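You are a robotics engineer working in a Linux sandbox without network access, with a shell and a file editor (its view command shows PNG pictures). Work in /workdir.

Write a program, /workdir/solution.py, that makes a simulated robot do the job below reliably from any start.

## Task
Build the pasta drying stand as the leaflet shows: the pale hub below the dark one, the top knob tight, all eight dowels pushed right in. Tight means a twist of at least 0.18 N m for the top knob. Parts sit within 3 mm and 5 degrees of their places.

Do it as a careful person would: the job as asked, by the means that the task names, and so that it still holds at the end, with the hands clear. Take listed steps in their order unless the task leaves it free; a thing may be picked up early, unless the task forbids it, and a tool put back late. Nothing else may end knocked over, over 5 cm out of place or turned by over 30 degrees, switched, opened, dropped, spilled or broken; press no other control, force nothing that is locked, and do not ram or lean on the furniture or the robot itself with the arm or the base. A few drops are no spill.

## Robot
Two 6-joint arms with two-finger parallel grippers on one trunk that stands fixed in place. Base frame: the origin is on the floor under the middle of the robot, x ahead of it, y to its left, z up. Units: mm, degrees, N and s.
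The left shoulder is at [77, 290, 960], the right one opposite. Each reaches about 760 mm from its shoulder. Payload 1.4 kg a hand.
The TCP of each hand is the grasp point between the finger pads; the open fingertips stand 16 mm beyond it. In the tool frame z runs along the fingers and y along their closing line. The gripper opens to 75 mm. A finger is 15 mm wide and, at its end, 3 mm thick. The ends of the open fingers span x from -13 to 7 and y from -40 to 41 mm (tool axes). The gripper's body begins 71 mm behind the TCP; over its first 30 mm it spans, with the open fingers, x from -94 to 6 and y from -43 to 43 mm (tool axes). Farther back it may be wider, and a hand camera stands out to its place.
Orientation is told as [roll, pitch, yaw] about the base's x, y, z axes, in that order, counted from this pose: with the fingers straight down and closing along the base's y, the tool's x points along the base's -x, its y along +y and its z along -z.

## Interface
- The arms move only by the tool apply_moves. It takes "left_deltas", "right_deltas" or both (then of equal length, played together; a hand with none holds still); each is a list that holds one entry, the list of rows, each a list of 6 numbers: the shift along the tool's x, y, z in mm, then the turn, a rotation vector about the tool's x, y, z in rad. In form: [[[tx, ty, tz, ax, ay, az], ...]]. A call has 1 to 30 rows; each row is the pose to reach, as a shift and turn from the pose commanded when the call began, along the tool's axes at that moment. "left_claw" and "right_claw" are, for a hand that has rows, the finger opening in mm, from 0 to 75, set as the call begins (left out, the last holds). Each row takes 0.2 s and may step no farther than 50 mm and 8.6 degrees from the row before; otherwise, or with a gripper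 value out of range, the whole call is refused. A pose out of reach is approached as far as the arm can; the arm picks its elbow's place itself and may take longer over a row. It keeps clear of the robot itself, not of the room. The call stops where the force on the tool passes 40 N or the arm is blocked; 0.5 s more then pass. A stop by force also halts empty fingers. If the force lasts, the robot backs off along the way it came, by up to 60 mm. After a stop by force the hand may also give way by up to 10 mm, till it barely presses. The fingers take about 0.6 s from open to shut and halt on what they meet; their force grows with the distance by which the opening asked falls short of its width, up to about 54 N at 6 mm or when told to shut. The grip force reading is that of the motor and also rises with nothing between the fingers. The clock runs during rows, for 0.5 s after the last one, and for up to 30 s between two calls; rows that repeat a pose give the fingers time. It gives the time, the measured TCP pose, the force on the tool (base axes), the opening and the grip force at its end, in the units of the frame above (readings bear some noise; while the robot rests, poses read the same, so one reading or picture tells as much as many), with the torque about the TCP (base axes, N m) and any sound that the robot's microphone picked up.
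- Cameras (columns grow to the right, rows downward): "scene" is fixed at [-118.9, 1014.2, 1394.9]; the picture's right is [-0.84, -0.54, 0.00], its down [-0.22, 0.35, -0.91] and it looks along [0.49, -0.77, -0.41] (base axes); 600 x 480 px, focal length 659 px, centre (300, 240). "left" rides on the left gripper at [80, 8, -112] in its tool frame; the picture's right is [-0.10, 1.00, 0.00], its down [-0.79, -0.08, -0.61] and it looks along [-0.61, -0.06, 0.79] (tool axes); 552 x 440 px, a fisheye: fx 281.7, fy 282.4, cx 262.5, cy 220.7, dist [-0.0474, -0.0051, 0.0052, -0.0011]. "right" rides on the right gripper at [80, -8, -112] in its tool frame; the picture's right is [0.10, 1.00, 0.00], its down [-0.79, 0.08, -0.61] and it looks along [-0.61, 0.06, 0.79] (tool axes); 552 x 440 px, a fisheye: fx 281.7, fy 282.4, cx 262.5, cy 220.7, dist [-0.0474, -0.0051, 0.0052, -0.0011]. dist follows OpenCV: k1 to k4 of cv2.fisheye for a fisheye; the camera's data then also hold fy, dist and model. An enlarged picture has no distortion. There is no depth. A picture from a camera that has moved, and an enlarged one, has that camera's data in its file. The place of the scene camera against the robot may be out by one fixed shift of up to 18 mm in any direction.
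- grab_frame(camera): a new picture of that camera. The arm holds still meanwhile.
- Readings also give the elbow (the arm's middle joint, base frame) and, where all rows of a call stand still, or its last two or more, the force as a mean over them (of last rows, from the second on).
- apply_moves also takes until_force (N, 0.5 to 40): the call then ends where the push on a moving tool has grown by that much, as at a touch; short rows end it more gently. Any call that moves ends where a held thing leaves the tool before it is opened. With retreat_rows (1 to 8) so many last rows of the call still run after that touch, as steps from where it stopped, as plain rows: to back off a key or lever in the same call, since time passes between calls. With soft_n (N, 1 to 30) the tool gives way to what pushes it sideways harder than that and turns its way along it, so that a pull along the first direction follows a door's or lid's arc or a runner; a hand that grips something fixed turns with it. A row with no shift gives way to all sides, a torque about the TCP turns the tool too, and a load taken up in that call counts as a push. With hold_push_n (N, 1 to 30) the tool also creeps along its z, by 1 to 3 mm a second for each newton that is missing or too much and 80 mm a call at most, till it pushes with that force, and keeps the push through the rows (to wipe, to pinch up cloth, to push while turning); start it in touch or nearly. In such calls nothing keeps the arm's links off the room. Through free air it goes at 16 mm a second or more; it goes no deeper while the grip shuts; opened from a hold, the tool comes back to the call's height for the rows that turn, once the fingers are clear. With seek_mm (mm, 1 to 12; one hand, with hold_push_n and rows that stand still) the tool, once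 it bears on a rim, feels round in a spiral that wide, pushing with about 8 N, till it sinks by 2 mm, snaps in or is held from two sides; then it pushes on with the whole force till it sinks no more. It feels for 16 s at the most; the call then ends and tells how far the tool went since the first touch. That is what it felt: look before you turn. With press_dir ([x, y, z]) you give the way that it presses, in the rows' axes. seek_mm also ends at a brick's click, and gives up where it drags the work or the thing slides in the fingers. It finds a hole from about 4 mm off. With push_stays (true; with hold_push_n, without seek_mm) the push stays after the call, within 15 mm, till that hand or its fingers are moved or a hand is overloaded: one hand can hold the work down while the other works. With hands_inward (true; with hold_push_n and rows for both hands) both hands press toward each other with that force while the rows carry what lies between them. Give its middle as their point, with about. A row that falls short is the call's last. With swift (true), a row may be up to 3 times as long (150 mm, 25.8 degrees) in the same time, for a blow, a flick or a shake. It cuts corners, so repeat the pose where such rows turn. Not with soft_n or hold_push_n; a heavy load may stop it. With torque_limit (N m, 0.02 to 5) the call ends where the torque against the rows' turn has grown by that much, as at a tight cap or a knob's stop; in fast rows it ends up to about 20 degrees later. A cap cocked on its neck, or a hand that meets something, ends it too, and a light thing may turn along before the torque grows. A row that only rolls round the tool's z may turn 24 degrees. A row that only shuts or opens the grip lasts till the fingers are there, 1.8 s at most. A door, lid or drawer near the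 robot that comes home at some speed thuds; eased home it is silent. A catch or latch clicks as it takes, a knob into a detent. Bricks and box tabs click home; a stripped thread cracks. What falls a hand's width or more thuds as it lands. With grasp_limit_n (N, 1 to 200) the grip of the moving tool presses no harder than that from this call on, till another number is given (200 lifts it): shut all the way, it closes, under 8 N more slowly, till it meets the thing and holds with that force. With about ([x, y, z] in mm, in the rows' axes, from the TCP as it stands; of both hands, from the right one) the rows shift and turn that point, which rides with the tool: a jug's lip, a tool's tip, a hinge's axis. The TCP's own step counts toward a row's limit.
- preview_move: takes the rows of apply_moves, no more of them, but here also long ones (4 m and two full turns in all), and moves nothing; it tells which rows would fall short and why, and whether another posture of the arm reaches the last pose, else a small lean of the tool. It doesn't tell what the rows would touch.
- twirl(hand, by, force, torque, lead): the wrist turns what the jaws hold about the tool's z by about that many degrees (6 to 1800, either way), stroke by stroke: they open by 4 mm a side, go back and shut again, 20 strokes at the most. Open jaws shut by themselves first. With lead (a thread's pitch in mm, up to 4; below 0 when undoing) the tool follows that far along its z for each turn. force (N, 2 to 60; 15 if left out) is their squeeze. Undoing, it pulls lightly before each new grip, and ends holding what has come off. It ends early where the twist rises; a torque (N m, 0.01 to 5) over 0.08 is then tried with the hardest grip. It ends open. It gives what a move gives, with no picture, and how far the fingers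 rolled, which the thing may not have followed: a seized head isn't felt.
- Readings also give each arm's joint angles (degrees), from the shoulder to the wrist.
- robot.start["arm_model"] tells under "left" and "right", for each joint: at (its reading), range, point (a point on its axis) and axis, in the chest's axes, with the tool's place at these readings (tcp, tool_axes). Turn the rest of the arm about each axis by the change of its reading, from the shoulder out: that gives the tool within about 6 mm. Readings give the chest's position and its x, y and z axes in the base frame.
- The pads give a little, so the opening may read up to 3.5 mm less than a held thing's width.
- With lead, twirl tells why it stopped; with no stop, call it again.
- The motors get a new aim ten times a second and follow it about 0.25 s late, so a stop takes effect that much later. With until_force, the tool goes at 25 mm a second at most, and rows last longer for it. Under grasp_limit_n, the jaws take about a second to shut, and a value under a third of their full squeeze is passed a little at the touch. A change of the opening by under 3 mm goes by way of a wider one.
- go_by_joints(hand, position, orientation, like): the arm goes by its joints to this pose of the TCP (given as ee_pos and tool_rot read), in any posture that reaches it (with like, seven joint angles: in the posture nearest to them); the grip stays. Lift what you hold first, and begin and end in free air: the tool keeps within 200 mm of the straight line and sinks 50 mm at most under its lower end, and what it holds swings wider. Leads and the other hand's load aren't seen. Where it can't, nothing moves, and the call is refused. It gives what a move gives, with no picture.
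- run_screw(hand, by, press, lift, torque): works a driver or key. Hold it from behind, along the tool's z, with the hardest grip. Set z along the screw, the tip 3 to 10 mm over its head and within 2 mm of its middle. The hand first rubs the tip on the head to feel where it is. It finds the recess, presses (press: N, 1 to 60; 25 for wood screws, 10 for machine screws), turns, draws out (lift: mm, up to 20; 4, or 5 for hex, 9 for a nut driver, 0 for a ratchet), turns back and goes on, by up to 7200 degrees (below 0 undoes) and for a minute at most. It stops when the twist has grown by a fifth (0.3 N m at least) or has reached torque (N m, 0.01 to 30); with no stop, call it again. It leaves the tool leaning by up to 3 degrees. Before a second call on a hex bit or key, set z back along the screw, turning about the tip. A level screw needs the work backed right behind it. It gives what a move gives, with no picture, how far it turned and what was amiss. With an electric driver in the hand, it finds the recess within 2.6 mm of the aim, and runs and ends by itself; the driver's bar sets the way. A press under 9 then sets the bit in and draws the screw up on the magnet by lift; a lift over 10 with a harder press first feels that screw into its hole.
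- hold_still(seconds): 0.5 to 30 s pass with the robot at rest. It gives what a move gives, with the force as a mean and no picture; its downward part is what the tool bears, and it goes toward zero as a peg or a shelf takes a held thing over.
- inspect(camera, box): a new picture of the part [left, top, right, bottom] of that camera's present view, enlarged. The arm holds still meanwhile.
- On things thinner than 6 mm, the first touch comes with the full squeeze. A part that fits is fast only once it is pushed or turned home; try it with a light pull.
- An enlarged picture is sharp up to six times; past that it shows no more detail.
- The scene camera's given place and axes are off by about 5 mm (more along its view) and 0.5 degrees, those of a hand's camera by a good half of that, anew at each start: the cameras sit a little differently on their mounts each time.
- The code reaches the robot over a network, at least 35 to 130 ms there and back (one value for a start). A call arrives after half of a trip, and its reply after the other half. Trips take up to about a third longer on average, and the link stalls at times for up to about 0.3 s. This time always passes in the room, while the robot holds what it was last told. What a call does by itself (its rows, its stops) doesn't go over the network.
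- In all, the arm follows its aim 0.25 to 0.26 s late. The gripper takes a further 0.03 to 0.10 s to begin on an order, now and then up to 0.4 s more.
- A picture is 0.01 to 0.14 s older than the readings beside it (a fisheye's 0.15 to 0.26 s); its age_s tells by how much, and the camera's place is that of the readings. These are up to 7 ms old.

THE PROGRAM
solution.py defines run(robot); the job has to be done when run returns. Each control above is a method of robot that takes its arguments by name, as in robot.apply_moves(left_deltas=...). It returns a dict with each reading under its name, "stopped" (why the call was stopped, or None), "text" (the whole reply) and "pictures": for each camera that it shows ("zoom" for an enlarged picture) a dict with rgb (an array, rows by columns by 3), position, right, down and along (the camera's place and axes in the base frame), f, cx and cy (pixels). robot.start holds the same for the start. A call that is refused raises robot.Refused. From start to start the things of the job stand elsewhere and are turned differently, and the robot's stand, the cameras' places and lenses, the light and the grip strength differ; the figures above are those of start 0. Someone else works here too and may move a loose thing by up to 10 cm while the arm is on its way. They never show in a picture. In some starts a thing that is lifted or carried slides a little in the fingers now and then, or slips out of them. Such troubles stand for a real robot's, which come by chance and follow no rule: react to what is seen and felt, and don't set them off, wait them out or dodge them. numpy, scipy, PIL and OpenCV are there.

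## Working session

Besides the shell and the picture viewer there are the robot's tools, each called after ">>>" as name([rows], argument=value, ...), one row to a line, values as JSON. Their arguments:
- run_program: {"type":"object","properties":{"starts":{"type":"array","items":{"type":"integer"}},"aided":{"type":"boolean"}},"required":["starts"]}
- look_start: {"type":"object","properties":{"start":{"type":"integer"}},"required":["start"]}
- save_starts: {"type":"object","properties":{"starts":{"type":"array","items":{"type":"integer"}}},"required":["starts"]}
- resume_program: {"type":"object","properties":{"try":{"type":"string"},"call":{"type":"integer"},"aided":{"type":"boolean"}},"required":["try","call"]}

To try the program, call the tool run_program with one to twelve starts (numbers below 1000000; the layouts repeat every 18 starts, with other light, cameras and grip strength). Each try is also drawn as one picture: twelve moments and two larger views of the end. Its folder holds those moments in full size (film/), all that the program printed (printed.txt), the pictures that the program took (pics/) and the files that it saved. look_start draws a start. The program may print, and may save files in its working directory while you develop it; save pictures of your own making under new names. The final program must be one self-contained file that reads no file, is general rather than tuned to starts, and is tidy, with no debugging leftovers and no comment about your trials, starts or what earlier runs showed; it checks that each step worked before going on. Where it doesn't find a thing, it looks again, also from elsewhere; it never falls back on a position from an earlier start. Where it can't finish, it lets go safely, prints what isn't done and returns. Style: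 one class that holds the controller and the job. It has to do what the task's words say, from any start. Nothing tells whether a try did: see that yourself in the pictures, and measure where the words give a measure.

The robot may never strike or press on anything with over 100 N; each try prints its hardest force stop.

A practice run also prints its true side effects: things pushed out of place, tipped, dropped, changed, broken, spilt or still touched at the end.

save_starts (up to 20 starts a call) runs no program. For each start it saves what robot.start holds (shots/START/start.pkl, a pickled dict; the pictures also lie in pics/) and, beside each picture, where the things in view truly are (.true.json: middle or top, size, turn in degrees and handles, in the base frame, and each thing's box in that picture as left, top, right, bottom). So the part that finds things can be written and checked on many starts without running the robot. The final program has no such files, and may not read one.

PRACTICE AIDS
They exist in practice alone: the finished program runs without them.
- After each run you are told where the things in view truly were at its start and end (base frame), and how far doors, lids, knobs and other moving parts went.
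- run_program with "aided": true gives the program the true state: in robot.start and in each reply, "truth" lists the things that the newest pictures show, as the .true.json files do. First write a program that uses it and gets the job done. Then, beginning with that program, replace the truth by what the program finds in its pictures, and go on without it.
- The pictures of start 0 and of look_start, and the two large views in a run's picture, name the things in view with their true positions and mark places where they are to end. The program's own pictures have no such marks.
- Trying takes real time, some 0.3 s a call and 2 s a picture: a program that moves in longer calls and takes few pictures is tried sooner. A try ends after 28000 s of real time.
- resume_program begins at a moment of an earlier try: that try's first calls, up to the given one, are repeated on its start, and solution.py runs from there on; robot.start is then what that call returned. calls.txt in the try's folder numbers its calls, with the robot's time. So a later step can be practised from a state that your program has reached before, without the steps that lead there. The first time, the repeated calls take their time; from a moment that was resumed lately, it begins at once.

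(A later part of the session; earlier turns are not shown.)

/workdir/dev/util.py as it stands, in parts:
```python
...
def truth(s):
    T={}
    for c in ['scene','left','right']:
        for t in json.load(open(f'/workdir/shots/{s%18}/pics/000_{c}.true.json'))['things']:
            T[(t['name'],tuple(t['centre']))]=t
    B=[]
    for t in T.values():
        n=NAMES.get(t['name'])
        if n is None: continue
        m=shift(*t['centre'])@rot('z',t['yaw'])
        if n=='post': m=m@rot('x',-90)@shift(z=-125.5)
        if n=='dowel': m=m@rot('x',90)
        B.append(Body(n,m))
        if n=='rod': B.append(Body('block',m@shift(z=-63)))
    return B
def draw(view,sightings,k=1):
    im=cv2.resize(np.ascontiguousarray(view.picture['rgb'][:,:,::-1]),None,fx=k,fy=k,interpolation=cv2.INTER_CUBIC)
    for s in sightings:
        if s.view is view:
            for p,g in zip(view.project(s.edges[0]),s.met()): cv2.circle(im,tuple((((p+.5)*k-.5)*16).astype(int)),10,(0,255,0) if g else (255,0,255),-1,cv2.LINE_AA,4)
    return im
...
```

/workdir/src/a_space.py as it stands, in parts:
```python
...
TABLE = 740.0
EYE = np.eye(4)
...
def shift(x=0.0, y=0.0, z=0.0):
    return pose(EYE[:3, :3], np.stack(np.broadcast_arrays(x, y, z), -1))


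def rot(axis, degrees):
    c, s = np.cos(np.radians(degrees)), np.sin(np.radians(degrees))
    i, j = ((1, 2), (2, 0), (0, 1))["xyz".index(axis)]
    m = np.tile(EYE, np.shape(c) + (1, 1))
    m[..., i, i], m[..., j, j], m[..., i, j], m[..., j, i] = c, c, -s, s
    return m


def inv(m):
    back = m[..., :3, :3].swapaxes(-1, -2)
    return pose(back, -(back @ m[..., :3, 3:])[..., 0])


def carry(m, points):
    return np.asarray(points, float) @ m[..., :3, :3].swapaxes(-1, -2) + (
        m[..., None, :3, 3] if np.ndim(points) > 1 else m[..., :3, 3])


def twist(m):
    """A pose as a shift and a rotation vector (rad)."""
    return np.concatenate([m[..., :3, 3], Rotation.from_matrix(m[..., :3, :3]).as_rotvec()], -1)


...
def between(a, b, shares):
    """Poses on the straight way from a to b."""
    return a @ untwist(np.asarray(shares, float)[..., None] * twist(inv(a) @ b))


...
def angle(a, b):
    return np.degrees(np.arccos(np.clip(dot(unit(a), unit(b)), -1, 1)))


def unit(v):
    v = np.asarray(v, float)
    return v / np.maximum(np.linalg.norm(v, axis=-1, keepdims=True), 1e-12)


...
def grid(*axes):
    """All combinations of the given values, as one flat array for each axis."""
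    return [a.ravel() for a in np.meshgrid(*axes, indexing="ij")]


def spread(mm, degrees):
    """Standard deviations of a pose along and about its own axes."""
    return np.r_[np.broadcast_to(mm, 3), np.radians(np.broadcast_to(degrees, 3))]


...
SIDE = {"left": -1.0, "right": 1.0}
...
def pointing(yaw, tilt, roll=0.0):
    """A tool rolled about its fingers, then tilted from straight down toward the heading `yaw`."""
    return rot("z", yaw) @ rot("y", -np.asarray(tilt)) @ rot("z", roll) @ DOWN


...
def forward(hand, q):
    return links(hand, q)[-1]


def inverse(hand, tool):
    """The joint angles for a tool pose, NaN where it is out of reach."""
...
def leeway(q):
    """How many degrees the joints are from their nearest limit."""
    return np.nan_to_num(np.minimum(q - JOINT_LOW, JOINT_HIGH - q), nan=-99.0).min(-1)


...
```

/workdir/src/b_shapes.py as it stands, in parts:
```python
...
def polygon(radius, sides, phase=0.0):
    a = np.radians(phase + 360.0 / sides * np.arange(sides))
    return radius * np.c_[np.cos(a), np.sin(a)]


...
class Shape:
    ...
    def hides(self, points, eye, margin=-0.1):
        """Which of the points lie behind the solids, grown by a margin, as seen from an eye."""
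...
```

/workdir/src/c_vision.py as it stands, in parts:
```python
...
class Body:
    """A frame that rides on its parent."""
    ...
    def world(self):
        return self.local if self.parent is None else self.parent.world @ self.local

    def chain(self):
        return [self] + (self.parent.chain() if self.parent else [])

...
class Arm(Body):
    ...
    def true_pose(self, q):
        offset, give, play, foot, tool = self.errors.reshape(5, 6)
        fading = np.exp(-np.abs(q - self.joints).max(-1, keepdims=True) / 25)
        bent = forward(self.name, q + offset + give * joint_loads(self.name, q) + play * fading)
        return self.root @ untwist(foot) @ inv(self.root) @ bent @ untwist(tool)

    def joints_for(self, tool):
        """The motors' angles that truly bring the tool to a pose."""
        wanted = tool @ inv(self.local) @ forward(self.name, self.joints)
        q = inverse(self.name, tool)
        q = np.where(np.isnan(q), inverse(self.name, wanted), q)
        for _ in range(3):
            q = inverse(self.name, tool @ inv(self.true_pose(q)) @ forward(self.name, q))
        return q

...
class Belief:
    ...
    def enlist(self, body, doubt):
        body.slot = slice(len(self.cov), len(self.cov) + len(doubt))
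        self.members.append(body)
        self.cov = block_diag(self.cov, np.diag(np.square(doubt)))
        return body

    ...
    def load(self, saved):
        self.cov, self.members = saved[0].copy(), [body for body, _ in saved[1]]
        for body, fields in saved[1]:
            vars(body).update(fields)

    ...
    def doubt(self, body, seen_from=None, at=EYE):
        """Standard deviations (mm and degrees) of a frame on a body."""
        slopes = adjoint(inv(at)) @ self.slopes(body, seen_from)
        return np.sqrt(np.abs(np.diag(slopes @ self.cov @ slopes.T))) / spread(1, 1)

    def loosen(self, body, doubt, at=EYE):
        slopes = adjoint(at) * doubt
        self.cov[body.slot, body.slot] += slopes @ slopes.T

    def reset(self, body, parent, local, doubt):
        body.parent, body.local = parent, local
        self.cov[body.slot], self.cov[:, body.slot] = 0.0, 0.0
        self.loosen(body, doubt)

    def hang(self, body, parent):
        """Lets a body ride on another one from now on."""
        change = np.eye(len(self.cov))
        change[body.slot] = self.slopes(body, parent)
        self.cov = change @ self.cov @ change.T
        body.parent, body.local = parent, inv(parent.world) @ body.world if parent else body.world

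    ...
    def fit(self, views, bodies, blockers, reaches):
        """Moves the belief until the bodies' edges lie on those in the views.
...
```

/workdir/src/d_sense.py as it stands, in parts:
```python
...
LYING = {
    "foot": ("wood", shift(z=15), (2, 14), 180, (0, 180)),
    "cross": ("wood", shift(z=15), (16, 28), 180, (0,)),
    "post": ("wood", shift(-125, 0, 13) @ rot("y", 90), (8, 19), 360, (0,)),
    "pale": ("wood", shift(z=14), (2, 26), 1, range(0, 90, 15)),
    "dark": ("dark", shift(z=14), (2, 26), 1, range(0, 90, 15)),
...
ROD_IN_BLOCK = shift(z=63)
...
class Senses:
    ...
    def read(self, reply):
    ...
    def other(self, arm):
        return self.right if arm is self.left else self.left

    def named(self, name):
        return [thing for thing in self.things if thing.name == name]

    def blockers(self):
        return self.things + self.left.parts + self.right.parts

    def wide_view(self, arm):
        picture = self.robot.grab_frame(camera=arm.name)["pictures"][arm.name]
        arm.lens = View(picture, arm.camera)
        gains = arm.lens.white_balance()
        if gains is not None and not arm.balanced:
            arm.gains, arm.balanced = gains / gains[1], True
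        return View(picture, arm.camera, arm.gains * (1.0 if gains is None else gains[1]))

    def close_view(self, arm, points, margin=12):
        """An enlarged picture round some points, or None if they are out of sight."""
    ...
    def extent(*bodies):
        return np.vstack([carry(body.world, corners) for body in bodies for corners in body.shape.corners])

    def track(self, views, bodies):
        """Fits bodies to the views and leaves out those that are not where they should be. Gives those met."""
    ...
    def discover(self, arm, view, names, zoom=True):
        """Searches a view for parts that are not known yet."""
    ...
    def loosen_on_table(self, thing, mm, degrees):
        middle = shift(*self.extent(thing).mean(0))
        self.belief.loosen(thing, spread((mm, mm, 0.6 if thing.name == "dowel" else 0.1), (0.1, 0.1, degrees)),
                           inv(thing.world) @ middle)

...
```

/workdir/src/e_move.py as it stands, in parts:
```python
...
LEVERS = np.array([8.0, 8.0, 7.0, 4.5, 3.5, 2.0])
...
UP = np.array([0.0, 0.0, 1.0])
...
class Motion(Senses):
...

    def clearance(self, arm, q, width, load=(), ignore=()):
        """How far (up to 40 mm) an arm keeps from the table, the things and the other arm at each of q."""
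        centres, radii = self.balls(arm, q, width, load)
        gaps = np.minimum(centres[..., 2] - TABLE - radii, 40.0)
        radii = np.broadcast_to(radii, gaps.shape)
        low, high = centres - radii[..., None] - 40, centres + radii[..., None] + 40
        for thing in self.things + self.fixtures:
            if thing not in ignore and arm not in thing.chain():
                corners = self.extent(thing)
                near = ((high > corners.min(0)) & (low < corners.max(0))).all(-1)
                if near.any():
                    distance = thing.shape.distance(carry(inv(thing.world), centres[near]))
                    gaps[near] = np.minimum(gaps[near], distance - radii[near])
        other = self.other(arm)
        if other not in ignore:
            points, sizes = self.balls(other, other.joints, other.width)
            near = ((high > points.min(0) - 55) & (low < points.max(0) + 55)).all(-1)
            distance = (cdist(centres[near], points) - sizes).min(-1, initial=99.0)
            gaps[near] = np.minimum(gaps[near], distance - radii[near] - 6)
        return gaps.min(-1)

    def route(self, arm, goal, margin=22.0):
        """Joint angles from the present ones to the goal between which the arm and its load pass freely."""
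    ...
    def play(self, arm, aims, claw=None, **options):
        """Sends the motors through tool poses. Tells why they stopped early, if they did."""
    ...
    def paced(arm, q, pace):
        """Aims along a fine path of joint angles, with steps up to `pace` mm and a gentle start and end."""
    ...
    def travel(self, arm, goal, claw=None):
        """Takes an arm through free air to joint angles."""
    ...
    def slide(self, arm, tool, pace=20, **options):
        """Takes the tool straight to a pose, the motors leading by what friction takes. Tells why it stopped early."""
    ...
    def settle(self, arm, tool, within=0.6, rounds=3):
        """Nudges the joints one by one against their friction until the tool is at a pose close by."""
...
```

```bash
cd /workdir; cat > src/f_plan.py <<'EOF'
from e_move import *

# How each kind of part is gripped: its width, the height (over what it lies on) and the depth along the fingers of the
# middle of the pinch, and the places along it, headings and tilts to choose from, with the best place and tilt.
ROUND, SQUARE, LENGTHWISE = range(0, 360, 15), range(0, 360, 45), (0, 180)
BAR_PLACES = [side * place for side in (1, -1) for place in (36, 48, 62, 80, 100, 118)]
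GRIPS = {
    "foot": (44, 16, 5, BAR_PLACES, LENGTHWISE, range(-15, 46, 15), 36, 0),
    "cross": (44, 16, 5, BAR_PLACES, LENGTHWISE, range(-15, 46, 15), 36, 0),
    "post": (26, 14, 5, range(-70, 31, 10), LENGTHWISE, range(-30, 1, 5), 60, -15),
    "rod": (16, 128, 4, (0,), ROUND, range(0, 76, 15), 0, 15),
    "pale": (56, 15, 6, (0,), SQUARE, range(15, 46, 5), 0, 35),
    "dark": (56, 15, 6, (0,), SQUARE, range(15, 46, 5), 0, 30),
    "spacer": (31.5, 20, 4, (0,), ROUND, range(15, 46, 5), 0, 30),
    "disc": (46, 7.5, 13, (0,), ROUND, range(15, 46, 5), 0, 30),
    "knob": (34, 23, 6, (0,), ROUND, range(15, 46, 5), 0, 30),
    "dowel": (10, 17, 7, range(-30, 31, 10), LENGTHWISE, range(10, 46, 5), 0, 35),
}
HOVER = 45.0


def quarter_turns(phase=0):
    return rot("z", phase + 90.0 * np.arange(4))


# Where each part goes: the part that takes it, its possible poses there, and how far it slides in.
SEATS = {
    "cross": ("foot", rot("z", np.array([90.0, 270.0])), 30.0),
    "post": ("foot", shift(z=15) @ quarter_turns(), 28.5),
    "rod": ("foot", shift(105, 0, 63) @ rot("z", np.arange(0.0, 360, 15)), 22.0),
    "pale": ("post", shift(z=174) @ quarter_turns(), 105.0),
    "spacer": ("post", shift(z=208) @ quarter_turns(), 77.0),
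    "dark": ("post", shift(z=242) @ quarter_turns(), 37.0),
    "disc": ("post", shift(z=261) @ quarter_turns(), 9.0),
    "knob": ("post", shift(z=266) @ rot("z", np.arange(0.0, 360, 15)), 13.5),
}


class Planner(Motion):

    # ------------------------------------------------------------ choosing grips and poses

    @staticmethod
    def grips(name):
        """Tool poses in a part's axes, and how little each is liked."""
        _, height, depth, places, headings, tilts, best_place, best_tilt = GRIPS[name]
        place, heading, tilt = grid(places, headings, tilts)
        rest = LYING["block"][1] @ ROD_IN_BLOCK if name == "rod" else LYING[name][1]
        tools = inv(rest) @ shift(place, 0, height) @ pointing(heading, tilt) @ shift(z=-depth)
        return tools, np.abs(np.abs(place) - best_place) / 30 + np.abs(tilt - best_tilt) / 20

    def rate(self, arm, tools, width, ignore, least=2.0):
        """A cost for each row of tool poses; infinite if one of them is out of reach or touches something."""
        q = arm.joints_for(tools)
        room, cost = leeway(q).min(-1), np.full(tools.shape[:-3], np.inf)
        ok = room > 2.5
        if ok.any():
            gap = self.clearance(arm, q[ok], width, ignore=ignore, floor=TABLE - 8).min(-1)
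            cost[ok] = np.where(gap > least, 6 / room[ok] + 4 / np.maximum(gap, 0.5), np.inf)
        return cost

    def transfers(self, arm, thing, seats, ways):
        """The best grip and seat for taking a thing to one of its seats, along the shifts `ways`, with their cost."""
        width, ignore = GRIPS[thing.name][0], (thing, self.other(arm))
        grips, cost = self.grips(thing.name)
        picks = shift(z=np.array([0, 20, HOVER])) @ (thing.world @ grips)[:, None]
        cost = cost + self.rate(arm, picks, min(width + 20, 75), ignore)
        grips, cost = grips[np.isfinite(cost)], cost[np.isfinite(cost)]
        if not len(grips) or not len(seats):
            return np.inf, None, None
        places = ways @ (seats @ grips[:, None])[:, :, None]
        cost = cost[:, None] + self.rate(arm, places, width + 10, ignore)
        i, j = np.unravel_index(cost.argmin(), cost.shape)
        return cost[i, j], grips[i], j

    def lookouts(self, arm, points, shun=None):
        """Joint angles, best first, from which an arm sees points well, if possible not along the direction `shun`."""
        target = points.mean(0)
        yaw, tilt, roll, side, back = grid(range(-135, 136, 15), range(0, 91, 15), (-30, 0, 30), (0, 30), (110, 150, 210))
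        tools = shift(*target) @ pointing(yaw, tilt, roll) @ shift(-side - 15, 0, -back)
        q = inverse(arm.name, tools)
        q = q[leeway(q) > 6]
        q = q[self.clearance(arm, q, 75) > 30]
        eyes = carry(arm.true_pose(q), arm.camera.local[:3, 3])
        cost = np.linalg.norm(eyes - target, axis=1) / 100 + np.abs(q - arm.joints) @ LEVERS / 1500
        cost += np.abs(angle(eyes - target, UP) - 55) / 30
        if shun is not None:
            cost += 3 * np.abs(unit(eyes - target) @ unit(shun))
        for body in self.blockers():
            if arm not in body.chain() and len(eyes):
                back = inv(body.world)
                for point in carry(back, points):
                    cost += 4 / len(points) * body.shape.hides(carry(back, eyes), point)
        return q[np.argsort(cost)]
EOF
python3 - <<'EOF'
p='/workdir/src/e_move.py'; s=open(p).read()
s=s.replace("load=(), ignore=()):\n        \"\"\"How far","load=(), ignore=(), floor=TABLE):\n        \"\"\"How far").replace("centres[..., 2] - TABLE - radii, 40.0)","centres[..., 2] - np.where(radii < 8, floor, TABLE) - radii, 40.0)")
open(p,'w').write(s)
p='/workdir/src/a_space.py'; s=open(p).read()
s=s.replace("""    return np.concatenate([m[..., :3, 3], Rotation.from_matrix(m[..., :3, :3]).as_rotvec()], -1)""","""    return np.concatenate([m[..., :3, 3], Rotation.from_matrix(m[..., :3, :3]).as_rotvec()], -1)""")
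open(p,'w').write(s)
p='/workdir/src/c_vision.py'; s=open(p).read()
s=s.replace("""        wanted = tool @ inv(self.local) @ forward(self.name, self.joints)
        q = inverse(self.name, tool)
        q = np.where(np.isnan(q), inverse(self.name, wanted), q)
        for _ in range(3):
""","""        q = inverse(self.name, tool)
        q = np.where(np.isnan(q), inverse(self.name, shift(60, -300 * SIDE[self.name], 960) @ (
            tool - shift(60, -300 * SIDE[self.name], 960) * [0, 0, 0, 1] * [[1], [1], [1], [0]]) * [1, 1, 1, 1]), q)
        for _ in range(3):
""") if False else s.replace("""        wanted = tool @ inv(self.local) @ forward(self.name, self.joints)
        q = inverse(self.name, tool)
        q = np.where(np.isnan(q), inverse(self.name, wanted), q)
        for _ in range(3):
""","""        q = inverse(self.name, tool)
        q = np.where(np.isnan(q), inverse(self.name, tool @ inv(self.local) @ self.reading), q)
        for _ in range(3):
""")
open(p,'w').write(s)
EOF
cat > dev/harness.py <<'EOF'
import sys,os,re,pickle,time,traceback
os.environ['OMP_NUM_THREADS']=os.environ['OPENBLAS_NUM_THREADS']='1'
sys.path[:0]=['/workdir/src','/workdir/dev']
from util import *
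class Counting:
    """counts calls, like calls.txt"""
    def __init__(s,robot,n=0): s.__dict__.update(r=robot,n=n,start=robot.start,Refused=robot.Refused,last=None)
    def __getattr__(s,k):
        f=getattr(s.r,k)
        def g(*a,**kw):
            s.n+=1; s.last=f(*a,**kw); return s.last
        return g
def start_no(): return int(re.search(r'start(\d+)',os.getcwd()).group(1))
class Logged:
    def note(s,kind,*w):
        if kind=='play':
            arm,n,o=w; r=s.reply; o={k:v for k,v in o.items() if 'deltas' not in k}
            w=(arm.name[0],n,o or '','F',np.round(r[arm.name+'_wrist_force'],0),'w',arm.width,'at',arm.world[:3,3].round(1),r['stopped'] or '')
            extra=[l for l in r['text'].split('\n') if not re.match(r'\s*(t:|left_|right_|chest|truth)',l) and l.strip()]
            if extra: w+=('|',' '.join(extra)[:400])
        with open('log.txt','a') as f: print(s.robot.n,'%.1f'%s.reply['t'],kind,*w,file=f)
    def __getstate__(s): return {k:v for k,v in vars(s).items() if k!='robot'}
    def checkpoint(s,name,**more):
        s.belief.sightings=None
        pickle.dump((s,s.robot.n,more),open(f'ck_{name}.pkl','wb')); s.note('CHECKPOINT',name)
    def snap(s,views,tag=''):
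        if views:
            ims=[draw(v,s.belief.sightings or []) for v in views]
            cv2.imwrite('z%03d%s.jpg'%(s.robot.n,tag),np.hstack([cv2.resize(i,(i.shape[1]*560//i.shape[0],560)) for i in ims]))
def resume(robot,path):
    J,n,more=pickle.load(open('/workdir/runs/'+path,'rb')); J.robot=Counting(robot,n); return J,more
EOF
cat > dev/lab.py <<'EOF'
from harness import *
from f_plan import *
class Lab(Logged,Planner):
    def setup(s,k):
        for b in truth(k):
            if b.name=='rod': continue
            s.things.append(s.belief.enlist(b,np.zeros(6))); s.loosen_on_table(b,0.7,0.7)
            if b.name=='block': s.things.append(s.belief.enlist(Body('rod',ROD_IN_BLOCK,b),spread(.5,1.5)))
        for i,(x,y,z,yaw,tilt) in enumerate(((290,380,1000,8,5),(420,150,1050,-10,22),(300,330,1000,-15,5))):
            for arm in s.arms:
                s.travel(arm,inverse(arm.name,shift(x,-SIDE[arm.name]*y,z)@pointing(-SIDE[arm.name]*yaw,tilt)))
                v=s.wide_view(arm)
                if i==0: s.belief.fit([s.close_view(arm,s.extent(*arm.fingers)[:16])],arm.fingers,arm.parts,(5,4,3,2,1.3,1))
                sc=s.track([v],s.things); s.snap([v]); s.note('met',[b.name for b in sc],'missed',[b.name for b in s.missed])
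                if arm is s.right: s.discover(arm,v,['knob'])
    def one(s,n): return s.named(n)[0]
    def look(s,arms,points,bodies):
        views=[v for a in arms if (v:=s.close_view(a,points))]
        sc=s.track(views,bodies); s.snap(views)
        s.note('look',{b.name:round(m.share,2) for b,m in sc.items()},'missed',[b.name for b in s.missed]); return sc
    def pick(s,arm,thing,grip):
        width=GRIPS[thing.name][0]
        s.travel(arm,arm.joints_for(shift(z=HOVER)@thing.world@grip),min(width+24,75))
        s.loosen_on_table(thing,1,2) if thing.parent is None else None
        s.look([arm],s.extent(thing),[thing]+arm.fingers)
        s.slide(arm,shift(z=8)@thing.world@grip); s.settle(arm,shift(z=8)@thing.world@grip,1.5,2)
        s.look([arm],s.extent(thing),[thing]+arm.fingers)
        s.settle(arm,thing.world@grip,1.0,4); s.note('pick error',twist(inv(thing.world@grip)@arm.world)/spread(1,1))
        s.grip(arm,0)
        s.belief.hang(thing,arm); s.belief.loosen(thing,spread(1.5,2)); arm.held=thing
        s.slide(arm,shift(z=HOVER)@arm.world)
        s.look([arm],s.extent(thing),[thing]+arm.fingers)
        s.note('held error',twist(inv(grip)@inv(thing.local))/spread(1,1),s.belief.doubt(thing,arm),s.reply[arm.name+'_gripper_force'])
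    def off(s,thing,parent,seat,tip=EYE): return twist(inv(parent.world@seat@tip)@thing.world@tip)/spread(1,1)
    def present(s,name):
        thing=s.one(name); pn,seats,depth=SEATS[name]; parent=s.one(pn)
        low=35 if name=='pale' else 0
        ways=shift(z=np.array([low,depth,depth+35]))
        cost,arm,grip,j=min(((c[0],a,*c[1:]) for a in s.arms for c in [s.transfers(a,thing,parent.world@seats,ways)]),key=lambda c:c[0])
        s.note('plan',name,arm.name,cost); seat=seats[j]
        for a in s.arms:
            if a is not arm: s.travel(a,a.rest)
        s.pick(arm,thing,grip)
        tool=lambda h: parent.world@shift(z=h)@seat@inv(thing.local)
        s.travel(arm,arm.joints_for(tool(depth+32)))
        mouth=dict(cross=shift(z=15),post=shift(z=15),rod=shift(105,0,15)).get(name,shift(z=270))
        r=dict(cross=35).get(name,20)
        pts=lambda: carry(parent.world@mouth,np.vstack([np.c_[polygon(r,4),np.full(4,z)] for z in (2,12)]))
        helper=s.other(arm)
        s.travel(helper,s.lookouts(helper,pts(),arm.camera.world[:3,3]-pts().mean(0))[0],75)
        bodies=[thing]+[b for b in s.things if s.one('foot') in b.chain()]
        big=lambda: carry(parent.world@mouth,np.vstack([np.c_[polygon(r+15,4),np.full(4,z)] for z in (-25,50)]))
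        s.look(s.arms,big(),bodies); s.note('off',s.off(thing,parent,seat),s.belief.doubt(thing,parent))
        s.slide(arm,tool(depth+6))
        tip=inv(seat)@shift(z=-depth)@mouth
        for i in range(4):
            s.settle(arm,tool(depth+4))
            s.note('pre',s.off(thing,parent,seat,tip))
            s.look(s.arms,big(),bodies); e=s.off(thing,parent,seat,tip); s.note('off',e,s.belief.doubt(thing,parent,tip))
            if np.hypot(*e[:2])<0.7 and np.abs(e[3:]).max()<0.7: break
        s.ctx=dict(arm=arm,thing=thing,parent=parent,seat=seat,depth=depth,tip=tip,bodies=bodies,mouth=mouth,r=r,low=low)
        s.checkpoint(name)
    def see(s):
        c=s.ctx; big=carry(c['parent'].world@c['mouth'],np.vstack([np.c_[polygon(c['r']+15,4),np.full(4,z)] for z in (-25,50)]))
        s.belief.loosen(c['thing'],spread(.7,1)); s.loosen_on_table(s.one('foot'),1,.7)
        s.look(s.arms,big,c['bodies']); e=s.off(c['thing'],c['parent'],c['seat'],c['tip']); s.note('off',e,'foot',s.one('foot').world[:3,3]); return e
    def seek(s,force=12,mm=4):
        c=s.ctx; arm=c['arm']; d=(inv(arm.command)@c['parent'].world@c['seat'])[:3,2]*-1
        s.play(arm,np.array([arm.command]*3),hold_push_n=force,seek_mm=mm,press_dir=d.tolist())
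    def release(s,lift=60):
        c=s.ctx; arm=c['arm']; thing=c['thing']
        s.grip(arm,min(GRIPS[thing.name][0]+16,75))
        s.belief.reset(thing,c['parent'],c['seat'],spread(.2,.4)); arm.held=None
        s.play(arm,s.paced(arm,arm.joints_for(between(arm.world,arm.world@shift(z=-lift),np.linspace(0,1,9))),25))
        s.see()
EOF
cat > solution.py <<'EOF'
import sys; sys.path.insert(0,'/workdir/dev')
from lab import *
def run(robot):
    J=Lab(Counting(robot)); J.setup(start_no()); J.checkpoint('setup')
    J.present('cross'); J.seek(); J.see(); J.release(); J.checkpoint('crossed')
EOF
cat > dev/t12.py <<'EOF'
from lab import *
class Fake:
    Refused=Exception
    def __init__(s,k): s.start=pickle.load(open(f'/workdir/shots/{k}/start.pkl','rb'))
os.chdir('/tmp'); k=3
J=Lab(Counting(Fake(k))); J.things=truth(k); t=time.time()
f=J.one('foot'); p=J.one('post')
for name in ('cross','post','rod','pale','spacer','dark','disc'):
    thing=J.one(name); pn,seats,depth=SEATS[name]; parent=J.one(pn)
    R=[J.transfers(a,thing,parent.world@seats,shift(z=np.array([35*(name=='pale'),depth,depth+35]))) for a in J.arms]
    print(name,[np.round(r[0],2) for r in R],'%.2f'%(time.time()-t)); r=min(R,key=lambda r:r[0])
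    thing.parent,thing.local=parent,seats[r[2] or 0]
q=J.lookouts(J.left,carry(p.world,np.c_[polygon(20,4),np.full(4,272)])); print(len(q),'%.2f'%(time.time()-t))
print(J.route(J.left,q[0]),'%.2f'%(time.time()-t))
EOF
cd dev; python3 t12.py 2>&1 | tail -20
```

```text
cross [np.float64(1.99), np.float64(inf)] 0.04
post [np.float64(inf), np.float64(inf)] 0.07
rod [np.float64(inf), np.float64(0.7)] 0.27
pale [np.float64(1.61), np.float64(1.72)] 0.30
spacer [np.float64(1.98), np.float64(1.86)] 0.35
dark [np.float64(inf), np.float64(1.66)] 0.38
disc [np.float64(inf), np.float64(inf)] 0.42
327 0.44
[[-32.48   5.45  99.38  75.6   90.99 -32.38]
 [ 26.59   8.04  64.01  64.45  77.1  -13.24]] 0.45
```

```bash
cd /workdir; python3 - <<'EOF'
p='/workdir/dev/util.py'; s=open(p).read()
s=s.replace("m=m@rot('x',-90)@shift(z=-125.5)","m=m@rot('z',90)@rot('y',90)@shift(z=-125.5)").replace("m=m@rot('x',90)","m=m@rot('z',90)@rot('y',90)")
open(p,'w').write(s)
p='/workdir/src/f_plan.py'; s=open(p).read()
s=s.replace("least=2.0","least=1.0")
open(p,'w').write(s)
EOF
cd dev; python3 t12.py 2>&1 | tail -20
```

```text
cross [np.float64(1.99), np.float64(inf)] 0.04
post [np.float64(inf), np.float64(4.08)] 0.07
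rod [np.float64(inf), np.float64(0.7)] 0.25
pale [np.float64(1.61), np.float64(1.72)] 0.28
spacer [np.float64(1.98), np.float64(1.86)] 0.34
dark [np.float64(inf), np.float64(1.66)] 0.36
disc [np.float64(inf), np.float64(3.38)] 0.41
327 0.43
[[-32.48   5.45  99.38  75.6   90.99 -32.38]
 [ 26.59   8.04  64.01  64.45  77.1  -13.24]] 0.44
```

>>> run_program(starts=[3], aided=true)

```text
start 3: the program ran to its end; ended at 74 s after 63 calls; force stops 0; side effects: none; picture: runs/012_start3/film.png
truly, at the start (base frame, mm): drilled foot bar middle [442.0, 62.0, 755.0], turned 168.0 degrees; cross bar middle [540.0, 191.0, 755.0], turned -178.0 degrees; post middle [527.0, -168.0, 753.0], turned -85.0 degrees; lifting rod middle [498.0, -385.0, 818.0], turned -143.0 degrees; pale hub middle [360.0, -260.0, 754.0], turned 176.0 degrees; dowel middle [416.0, 400.0, 757.0], turned 175.0 degrees; dowel middle [458.0, 396.0, 757.0], turned 175.0 degrees; dowel middle [499.0, 392.0, 757.0], turned 175.0 degrees; dowel middle [541.0, 388.0, 757.0], turned 175.0 degrees; dark hub middle [460.0, -286.0, 754.0], turned -110.0 degrees; dowel middle [583.0, 384.0, 757.0], turned 175.0 degrees; dowel middle [625.0, 380.0, 757.0], turned 175.0 degrees; dowel middle [667.0, 376.0, 757.0], turned 175.0 degrees; dowel middle [709.0, 372.0, 757.0], turned 175.0 degrees; spacer middle [538.0, -57.0, 760.0], turned 47.0 degrees; cover disc middle [552.0, -274.0, 745.0], turned -120.0 degrees
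truly, at the end (base frame, mm): drilled foot bar middle [442.0, 63.0, 755.0], turned 168.0 degrees; cross bar middle [438.0, 64.0, 763.0], turned 78.0 degrees; post middle [527.0, -168.0, 753.0], turned -85.0 degrees; lifting rod middle [498.0, -385.0, 818.0], turned -143.0 degrees; pale hub middle [360.0, -260.0, 754.0], turned 176.0 degrees; dowel middle [416.0, 400.0, 757.0], turned 175.0 degrees; dowel middle [458.0, 396.0, 757.0], turned 175.0 degrees; dowel middle [499.0, 392.0, 757.0], turned 175.0 degrees; dowel middle [541.0, 388.0, 757.0], turned 175.0 degrees; dark hub middle [460.0, -286.0, 754.0], turned -110.0 degrees; dowel middle [583.0, 384.0, 757.0], turned 175.0 degrees; dowel middle [625.0, 380.0, 757.0], turned 175.0 degrees; dowel middle [667.0, 376.0, 757.0], turned 175.0 degrees; dowel middle [708.0, 372.0, 757.0], turned 175.0 degrees; spacer middle [538.0, -57.0, 760.0], turned 47.0 degrees; cover disc middle [552.0, -274.0, 745.0], turned -120.0 degrees
```

```bash
cd /workdir/runs/012_start3; cut -c1-330 log.txt; ls
```

```text
2 2.4 play l 5  F [ 1.  1. -1.] w 74.9 at [289.6 383.9 999.4]  | left joints allow a turn about the tool's z of: [110.0, -140.0]
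4 2.4 met ['foot', 'post', 'dowel', 'dowel', 'dowel', 'spacer', 'disc'] missed ['cross', 'dowel', 'dowel', 'dowel', 'dowel', 'dowel']
6 7.1 play r 10  F [ 3. -0.  2.] w 74.9 at [ 288.9 -380.9 1000.2]  | right joints allow a turn about the tool's z of: [140.0, -110.0]
8 7.1 met ['foot', 'cross', 'post', 'block', 'rod', 'dowel', 'dowel', 'dowel', 'dowel', 'dowel', 'spacer', 'disc'] missed ['pale', 'dowel', 'dark']
9 7.1 identify knob [ 355. -360.] knob False [0.45] [ 0.45  0.43  0.   37.    1.    0.45]
10 11.8 play l 10  F [-1.  1. -1.] w 74.9 at [ 406.1  155.4 1075.5]  | left joints allow a turn about the tool's z of: [130.0, -110.0]
11 11.8 met ['foot', 'cross', 'post', 'block', 'rod', 'pale', 'dowel', 'dowel', 'dowel', 'dowel', 'dark', 'dowel', 'dowel', 'dowel', 'dowel', 'spacer', 'disc'] missed []
12 15.3 play r 10  F [-5. -3. -4.] w 74.9 at [ 378.1 -158.7 1070.3]  | right joints allow a turn about the tool's z of: [110.0, -130.0]
13 15.3 met ['post', 'dark'] missed ['foot', 'cross', 'rod', 'dowel', 'dowel', 'dowel', 'dowel', 'block', 'dowel', 'dowel', 'dowel', 'spacer', 'disc', 'dowel']
14 19.1 play l 8  F [-0. -0. -0.] w 74.9 at [ 300.6  330.4 1014.2]  | left joints allow a turn about the tool's z of: [100.0, -150.0]
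15 19.1 met ['foot', 'cross', 'post', 'block', 'rod', 'pale', 'dark', 'disc'] missed ['dowel', 'dowel', 'dowel', 'dowel', 'dowel', 'dowel', 'dowel', 'spacer', 'dowel']
16 22.9 play r 8  F [-2.  1. -1.] w 74.9 at [ 271.9 -325.1  991.6]  | right joints allow a turn about the tool's z of: [150.0, -100.0]
17 22.9 met ['post', 'dowel', 'disc'] missed ['foot', 'cross', 'block', 'pale', 'dowel', 'dowel', 'dark', 'dowel', 'dowel', 'dowel', 'dowel']
18 22.9 identify knob [ 361. -363.] knob False [0.5] [ 0.5   0.44  0.   37.    1.    0.5 ]
18 22.9 CHECKPOINT setup
18 22.9 plan cross left 1.93508800954999
19 26.3 play r 5  F [ 2. -0. -0.] w 74.9 at [ 243.6 -366.2  977.5]  | right joints allow a turn about the tool's z of: [150.0, -100.0]
20 28.9 play l 10 {'left_claw': 68.0} F [-4.  1.  0.] w 68.0 at [475.8 190.2 813.4]  | left joints allow a turn about the tool's z of: [140.0, -100.0]
21 28.9 look {'cross': np.float64(1.0), 'finger+': np.float64(0.99), 'finger-': np.float64(0.96)} missed []
22 30.8 play l 5  F [2. 0. 1.] w 68.0 at [475.8 189.7 770.5]  | left joints allow a turn about the tool's z of: [140.0, -100.0]
23 32.1 play l 3  F [-5.  2.  0.] w 68.0 at [476.6 191.  768.4]  | left joints allow a turn about the tool's z of: [140.0, -100.0]
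24 32.1 look {'cross': np.float64(1.0), 'finger+': np.float64(1.0), 'finger-': np.float64(0.99)} missed []
25 33.6 play l 3  F [ 4. -2. -1.] w 68.0 at [479.2 189.7 763.2]  | left joints allow a turn about the tool's z of: [140.0, -100.0]
26 34.8 play l 3  F [ 1. -0.  0.] w 68.0 at [476.6 189.5 761.7]  | left joints allow a turn about the tool's z of: [140.0, -100.0]
27 36.0 play l 3  F [0. 0. 0.] w 68.0 at [476.1 190.6 761.9]  | left joints allow a turn about the tool's z of: [140.0, -100.0]
28 37.2 play l 3  F [ 2. -0.  1.] w 68.0 at [476.5 190.8 760.9]  | left joints allow a turn about the tool's z of: [140.0, -100.0]
28 37.2 pick error [ 0.69  0.62 -0.06 -0.11  0.06  0.06]
29 38.5 play l 2 {'grasp_limit_n': 200, 'left_claw': 0.0} F [ 2. -1. -1.] w 43.9 at [476.8 191.6 760.7]  | left joints allow a turn about the tool's z of: [140.0, -100.0]
30 40.0 play l 4  F [ 2. -1. -4.] w 43.9 at [472.6 192.8 797.5]  | left joints allow a turn about the tool's z of: [130.0, -100.0]
31 40.0 look {'cross': np.float64(0.99), 'finger+': np.float64(0.89), 'finger-': np.float64(0.96)} missed []
31 40.0 held error [ 0.88 -0.02 -0.42  0.09 -0.08 -0.03] [0.18 0.26 0.46 0.87 0.33 0.2 ] 56.4
32 44.9 play l 20  F [ 5. -4. -4.] w 43.9 at [451.5 129.7 813. ]  | left joints allow a turn about the tool's z of: [40.0, -200.0]
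33 48.5 play r 16 {'right_claw': 75.0} F [ 0. -1.  2.] w 74.9 at [321.6  11.7 886.3]  | right hand out of reach, approached as far as the arm can: row 15 (row 15: the arm would meet the robot's body; short by 4.0 mm and 1.0 degrees) right joints allow a turn about the tool's z of: [50.0, 0.0]
35 48.5 look {'foot': np.float64(0.5)} missed ['cross']
35 48.5 off [ 3.96  6.87 50.11  2.05 -0.58  0.64] [0.98 0.57 1.18 0.93 0.49 0.27]
36 50.1 play l 2  F [ 0. -0. -1.] w 43.9 at [453.9 126.3 794.2]  | left joints allow a turn about the tool's z of: [40.0, -200.0]
37 51.4 play l 3  F [-3.  2. -2.] w 43.9 at [453.4 127.  792.1]  | left joints allow a turn about the tool's z of: [40.0, -200.0]
38 52.6 play l 3  F [ 3. -1. -2.] w 43.9 at [455.4 126.8 793.1]  | left joints allow a turn about the tool's z of: [40.0, -200.0]
39 53.9 play l 3  F [-0.  0. -2.] w 43.9 at [453.8 127.1 791. ]  | left joints allow a turn about the tool's z of: [40.0, -200.0]
39 53.9 pre [ 3.42 -1.72 29.3  -0.27 -0.74  0.03]
41 53.9 look {'foot': np.float64(0.63)} missed ['cross']
41 53.9 off [ 3.24 -2.52 29.26 -0.25 -0.38 -0.23] [0.69 0.85 1.05 0.5  0.92 0.26]
42 55.5 play l 3  F [-1.  2. -2.] w 43.9 at [455.2 126.3 794.3]  | left joints allow a turn about the tool's z of: [40.0, -200.0]
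43 56.7 play l 3  F [-2.  1. -2.] w 43.9 at [454.8 126.2 793.3]  | left joints allow a turn about the tool's z of: [40.0, -200.0]
44 57.9 play l 3  F [-1.  1. -3.] w 43.9 at [455.  126.5 793.4]  | left joints allow a turn about the tool's z of: [40.0, -200.0]
44 57.9 pre [ 1.73 -1.41 31.82 -0.17 -0.28  0.18]
46 57.9 look {'foot': np.float64(0.6)} missed ['cross']
46 57.9 off [ 1.48 -1.35 32.46 -0.13 -0.17  0.14] [1.16 0.77 1.02 0.5  0.92 0.27]
47 59.6 play l 3  F [-1.  0. -1.] w 43.9 at [455.4 126.6 793.9]  | left joints allow a turn about the tool's z of: [40.0, -200.0]
48 60.8 play l 3  F [-3.  2. -2.] w 43.9 at [454.6 126.2 794. ]  | left joints allow a turn about the tool's z of: [40.0, -200.0]
49 62.0 play l 3  F [ 0. -0. -2.] w 43.9 at [455.1 126.2 794.2]  | left joints allow a turn about the tool's z of: [40.0, -200.0]
49 62.0 pre [ 1.64 -1.12 32.67 -0.13 -0.18  0.04]
51 62.0 look {'foot': np.float64(0.58)} missed ['cross']
51 62.0 off [ 1.63 -1.38 32.68 -0.16 -0.16  0.04] [1.2  0.67 0.89 0.5  0.92 0.26]
52 63.7 play l 3  F [ 1. -1. -2.] w 43.9 at [454.2 126.4 792.5]  | left joints allow a turn about the tool's z of: [40.0, -200.0]
53 64.9 play l 3  F [ 3. -1. -1.] w 43.9 at [455.2 126.4 792.9]  | left joints allow a turn about the tool's z of: [40.0, -200.0]
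54 66.1 play l 3  F [ 2. -2. -0.] w 43.9 at [455.6 126.2 793.2]  | left joints allow a turn about the tool's z of: [40.0, -200.0]
54 66.1 pre [ 1.15 -1.25 31.59 -0.16 -0.37  0.14]
56 66.1 look {'foot': np.float64(0.61)} missed ['cross']
56 66.1 off [ 1.06 -1.28 31.64 -0.19 -0.34  0.12] [1.36 0.66 0.9  0.5  0.93 0.27]
56 66.1 CHECKPOINT cross
57 70.5 play l 3 {'hold_push_n': 12, 'seek_mm': 4, 'press_dir': [0.010277270621441409, -0.05590805384549632, 0.998383026309935]} F [ 0. -0. -2.] w 43.9 at [455.1 127.4 775.6] stopped in row 3 (left hand): it sank and bears again, or is held from two sides; the commanded pose is now the measured one | left joints allow a turn abo
59 70.5 look {'cross': np.float64(0.44), 'foot': np.float64(0.55)} missed []
59 70.5 off [ 1.02 -1.2  15.22  0.08 -0.68  0.71] foot [442.82  64.63 755.05]
60 72.1 play l 2 {'grasp_limit_n': 200, 'left_claw': 60.0} F [-1.  1. -1.] w 59.9 at [455.7 127.2 776.4]  | left joints allow a turn about the tool's z of: [40.0, -200.0]
61 73.5 play l 4  F [-0.  0. -2.] w 59.9 at [456.3 128.2 824.5]  | left joints allow a turn about the tool's z of: [40.0, -200.0]
63 73.5 look {'cross': np.float64(0.56), 'foot': np.float64(0.53)} missed []
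63 73.5 off [ 0.56  0.06 -0.89 -0.06  0.35 -0.17] foot [444.1   64.95 755.05]
63 73.5 CHECKPOINT crossed
calls.txt
ck_cross.pkl
ck_crossed.pkl
ck_setup.pkl
film
film.png
log.txt
pics
printed.txt
solution.py
z004.jpg
z008.jpg
z011.jpg
z013.jpg
z015.jpg
z017.jpg
z021.jpg
z024.jpg
z031.jpg
z035.jpg
z041.jpg
z046.jpg
z051.jpg
z056.jpg
z059.jpg
z063.jpg
```

View /workdir/runs/012_start3/film.png

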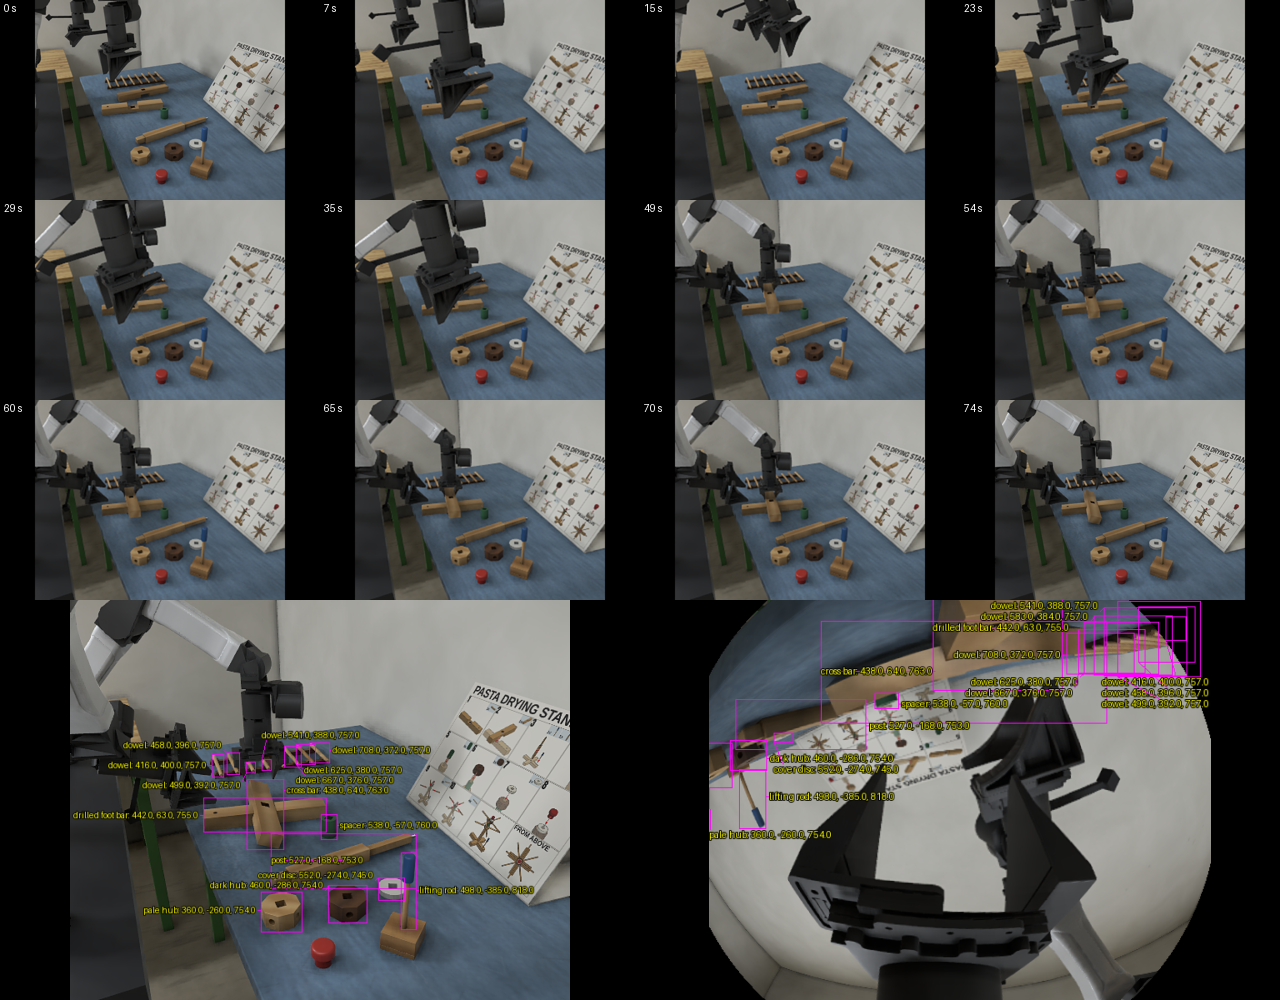

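```bash
cd /workdir/runs/012_start3; python3 -c "
import cv2,numpy as np
a=[cv2.imread(f'z{n}.jpg') for n in ('008','013','035','041')]
r1=np.hstack(a[:2]); rows=[r1,a[2],a[3]]; w=max(r.shape[1] for r in rows)
cv2.imwrite('/workdir/v/a.png',np.vstack([np.pad(r,((0,0),(0,w-r.shape[1]),(0,0))) for r in rows]))"; grep -h "^57" log.txt | cut -c200-800
```

```text
and): it sank and bears again, or is held from two sides; the commanded pose is now the measured one | left joints allow a turn about the tool's z of: [40.0, -200.0] the left tool went since the first touch: [-0.2, 0.9, -15.0] stopped in row 3 (left hand): it sank and bears again, or is held from two sides; the commanded pose is now the measured one
```

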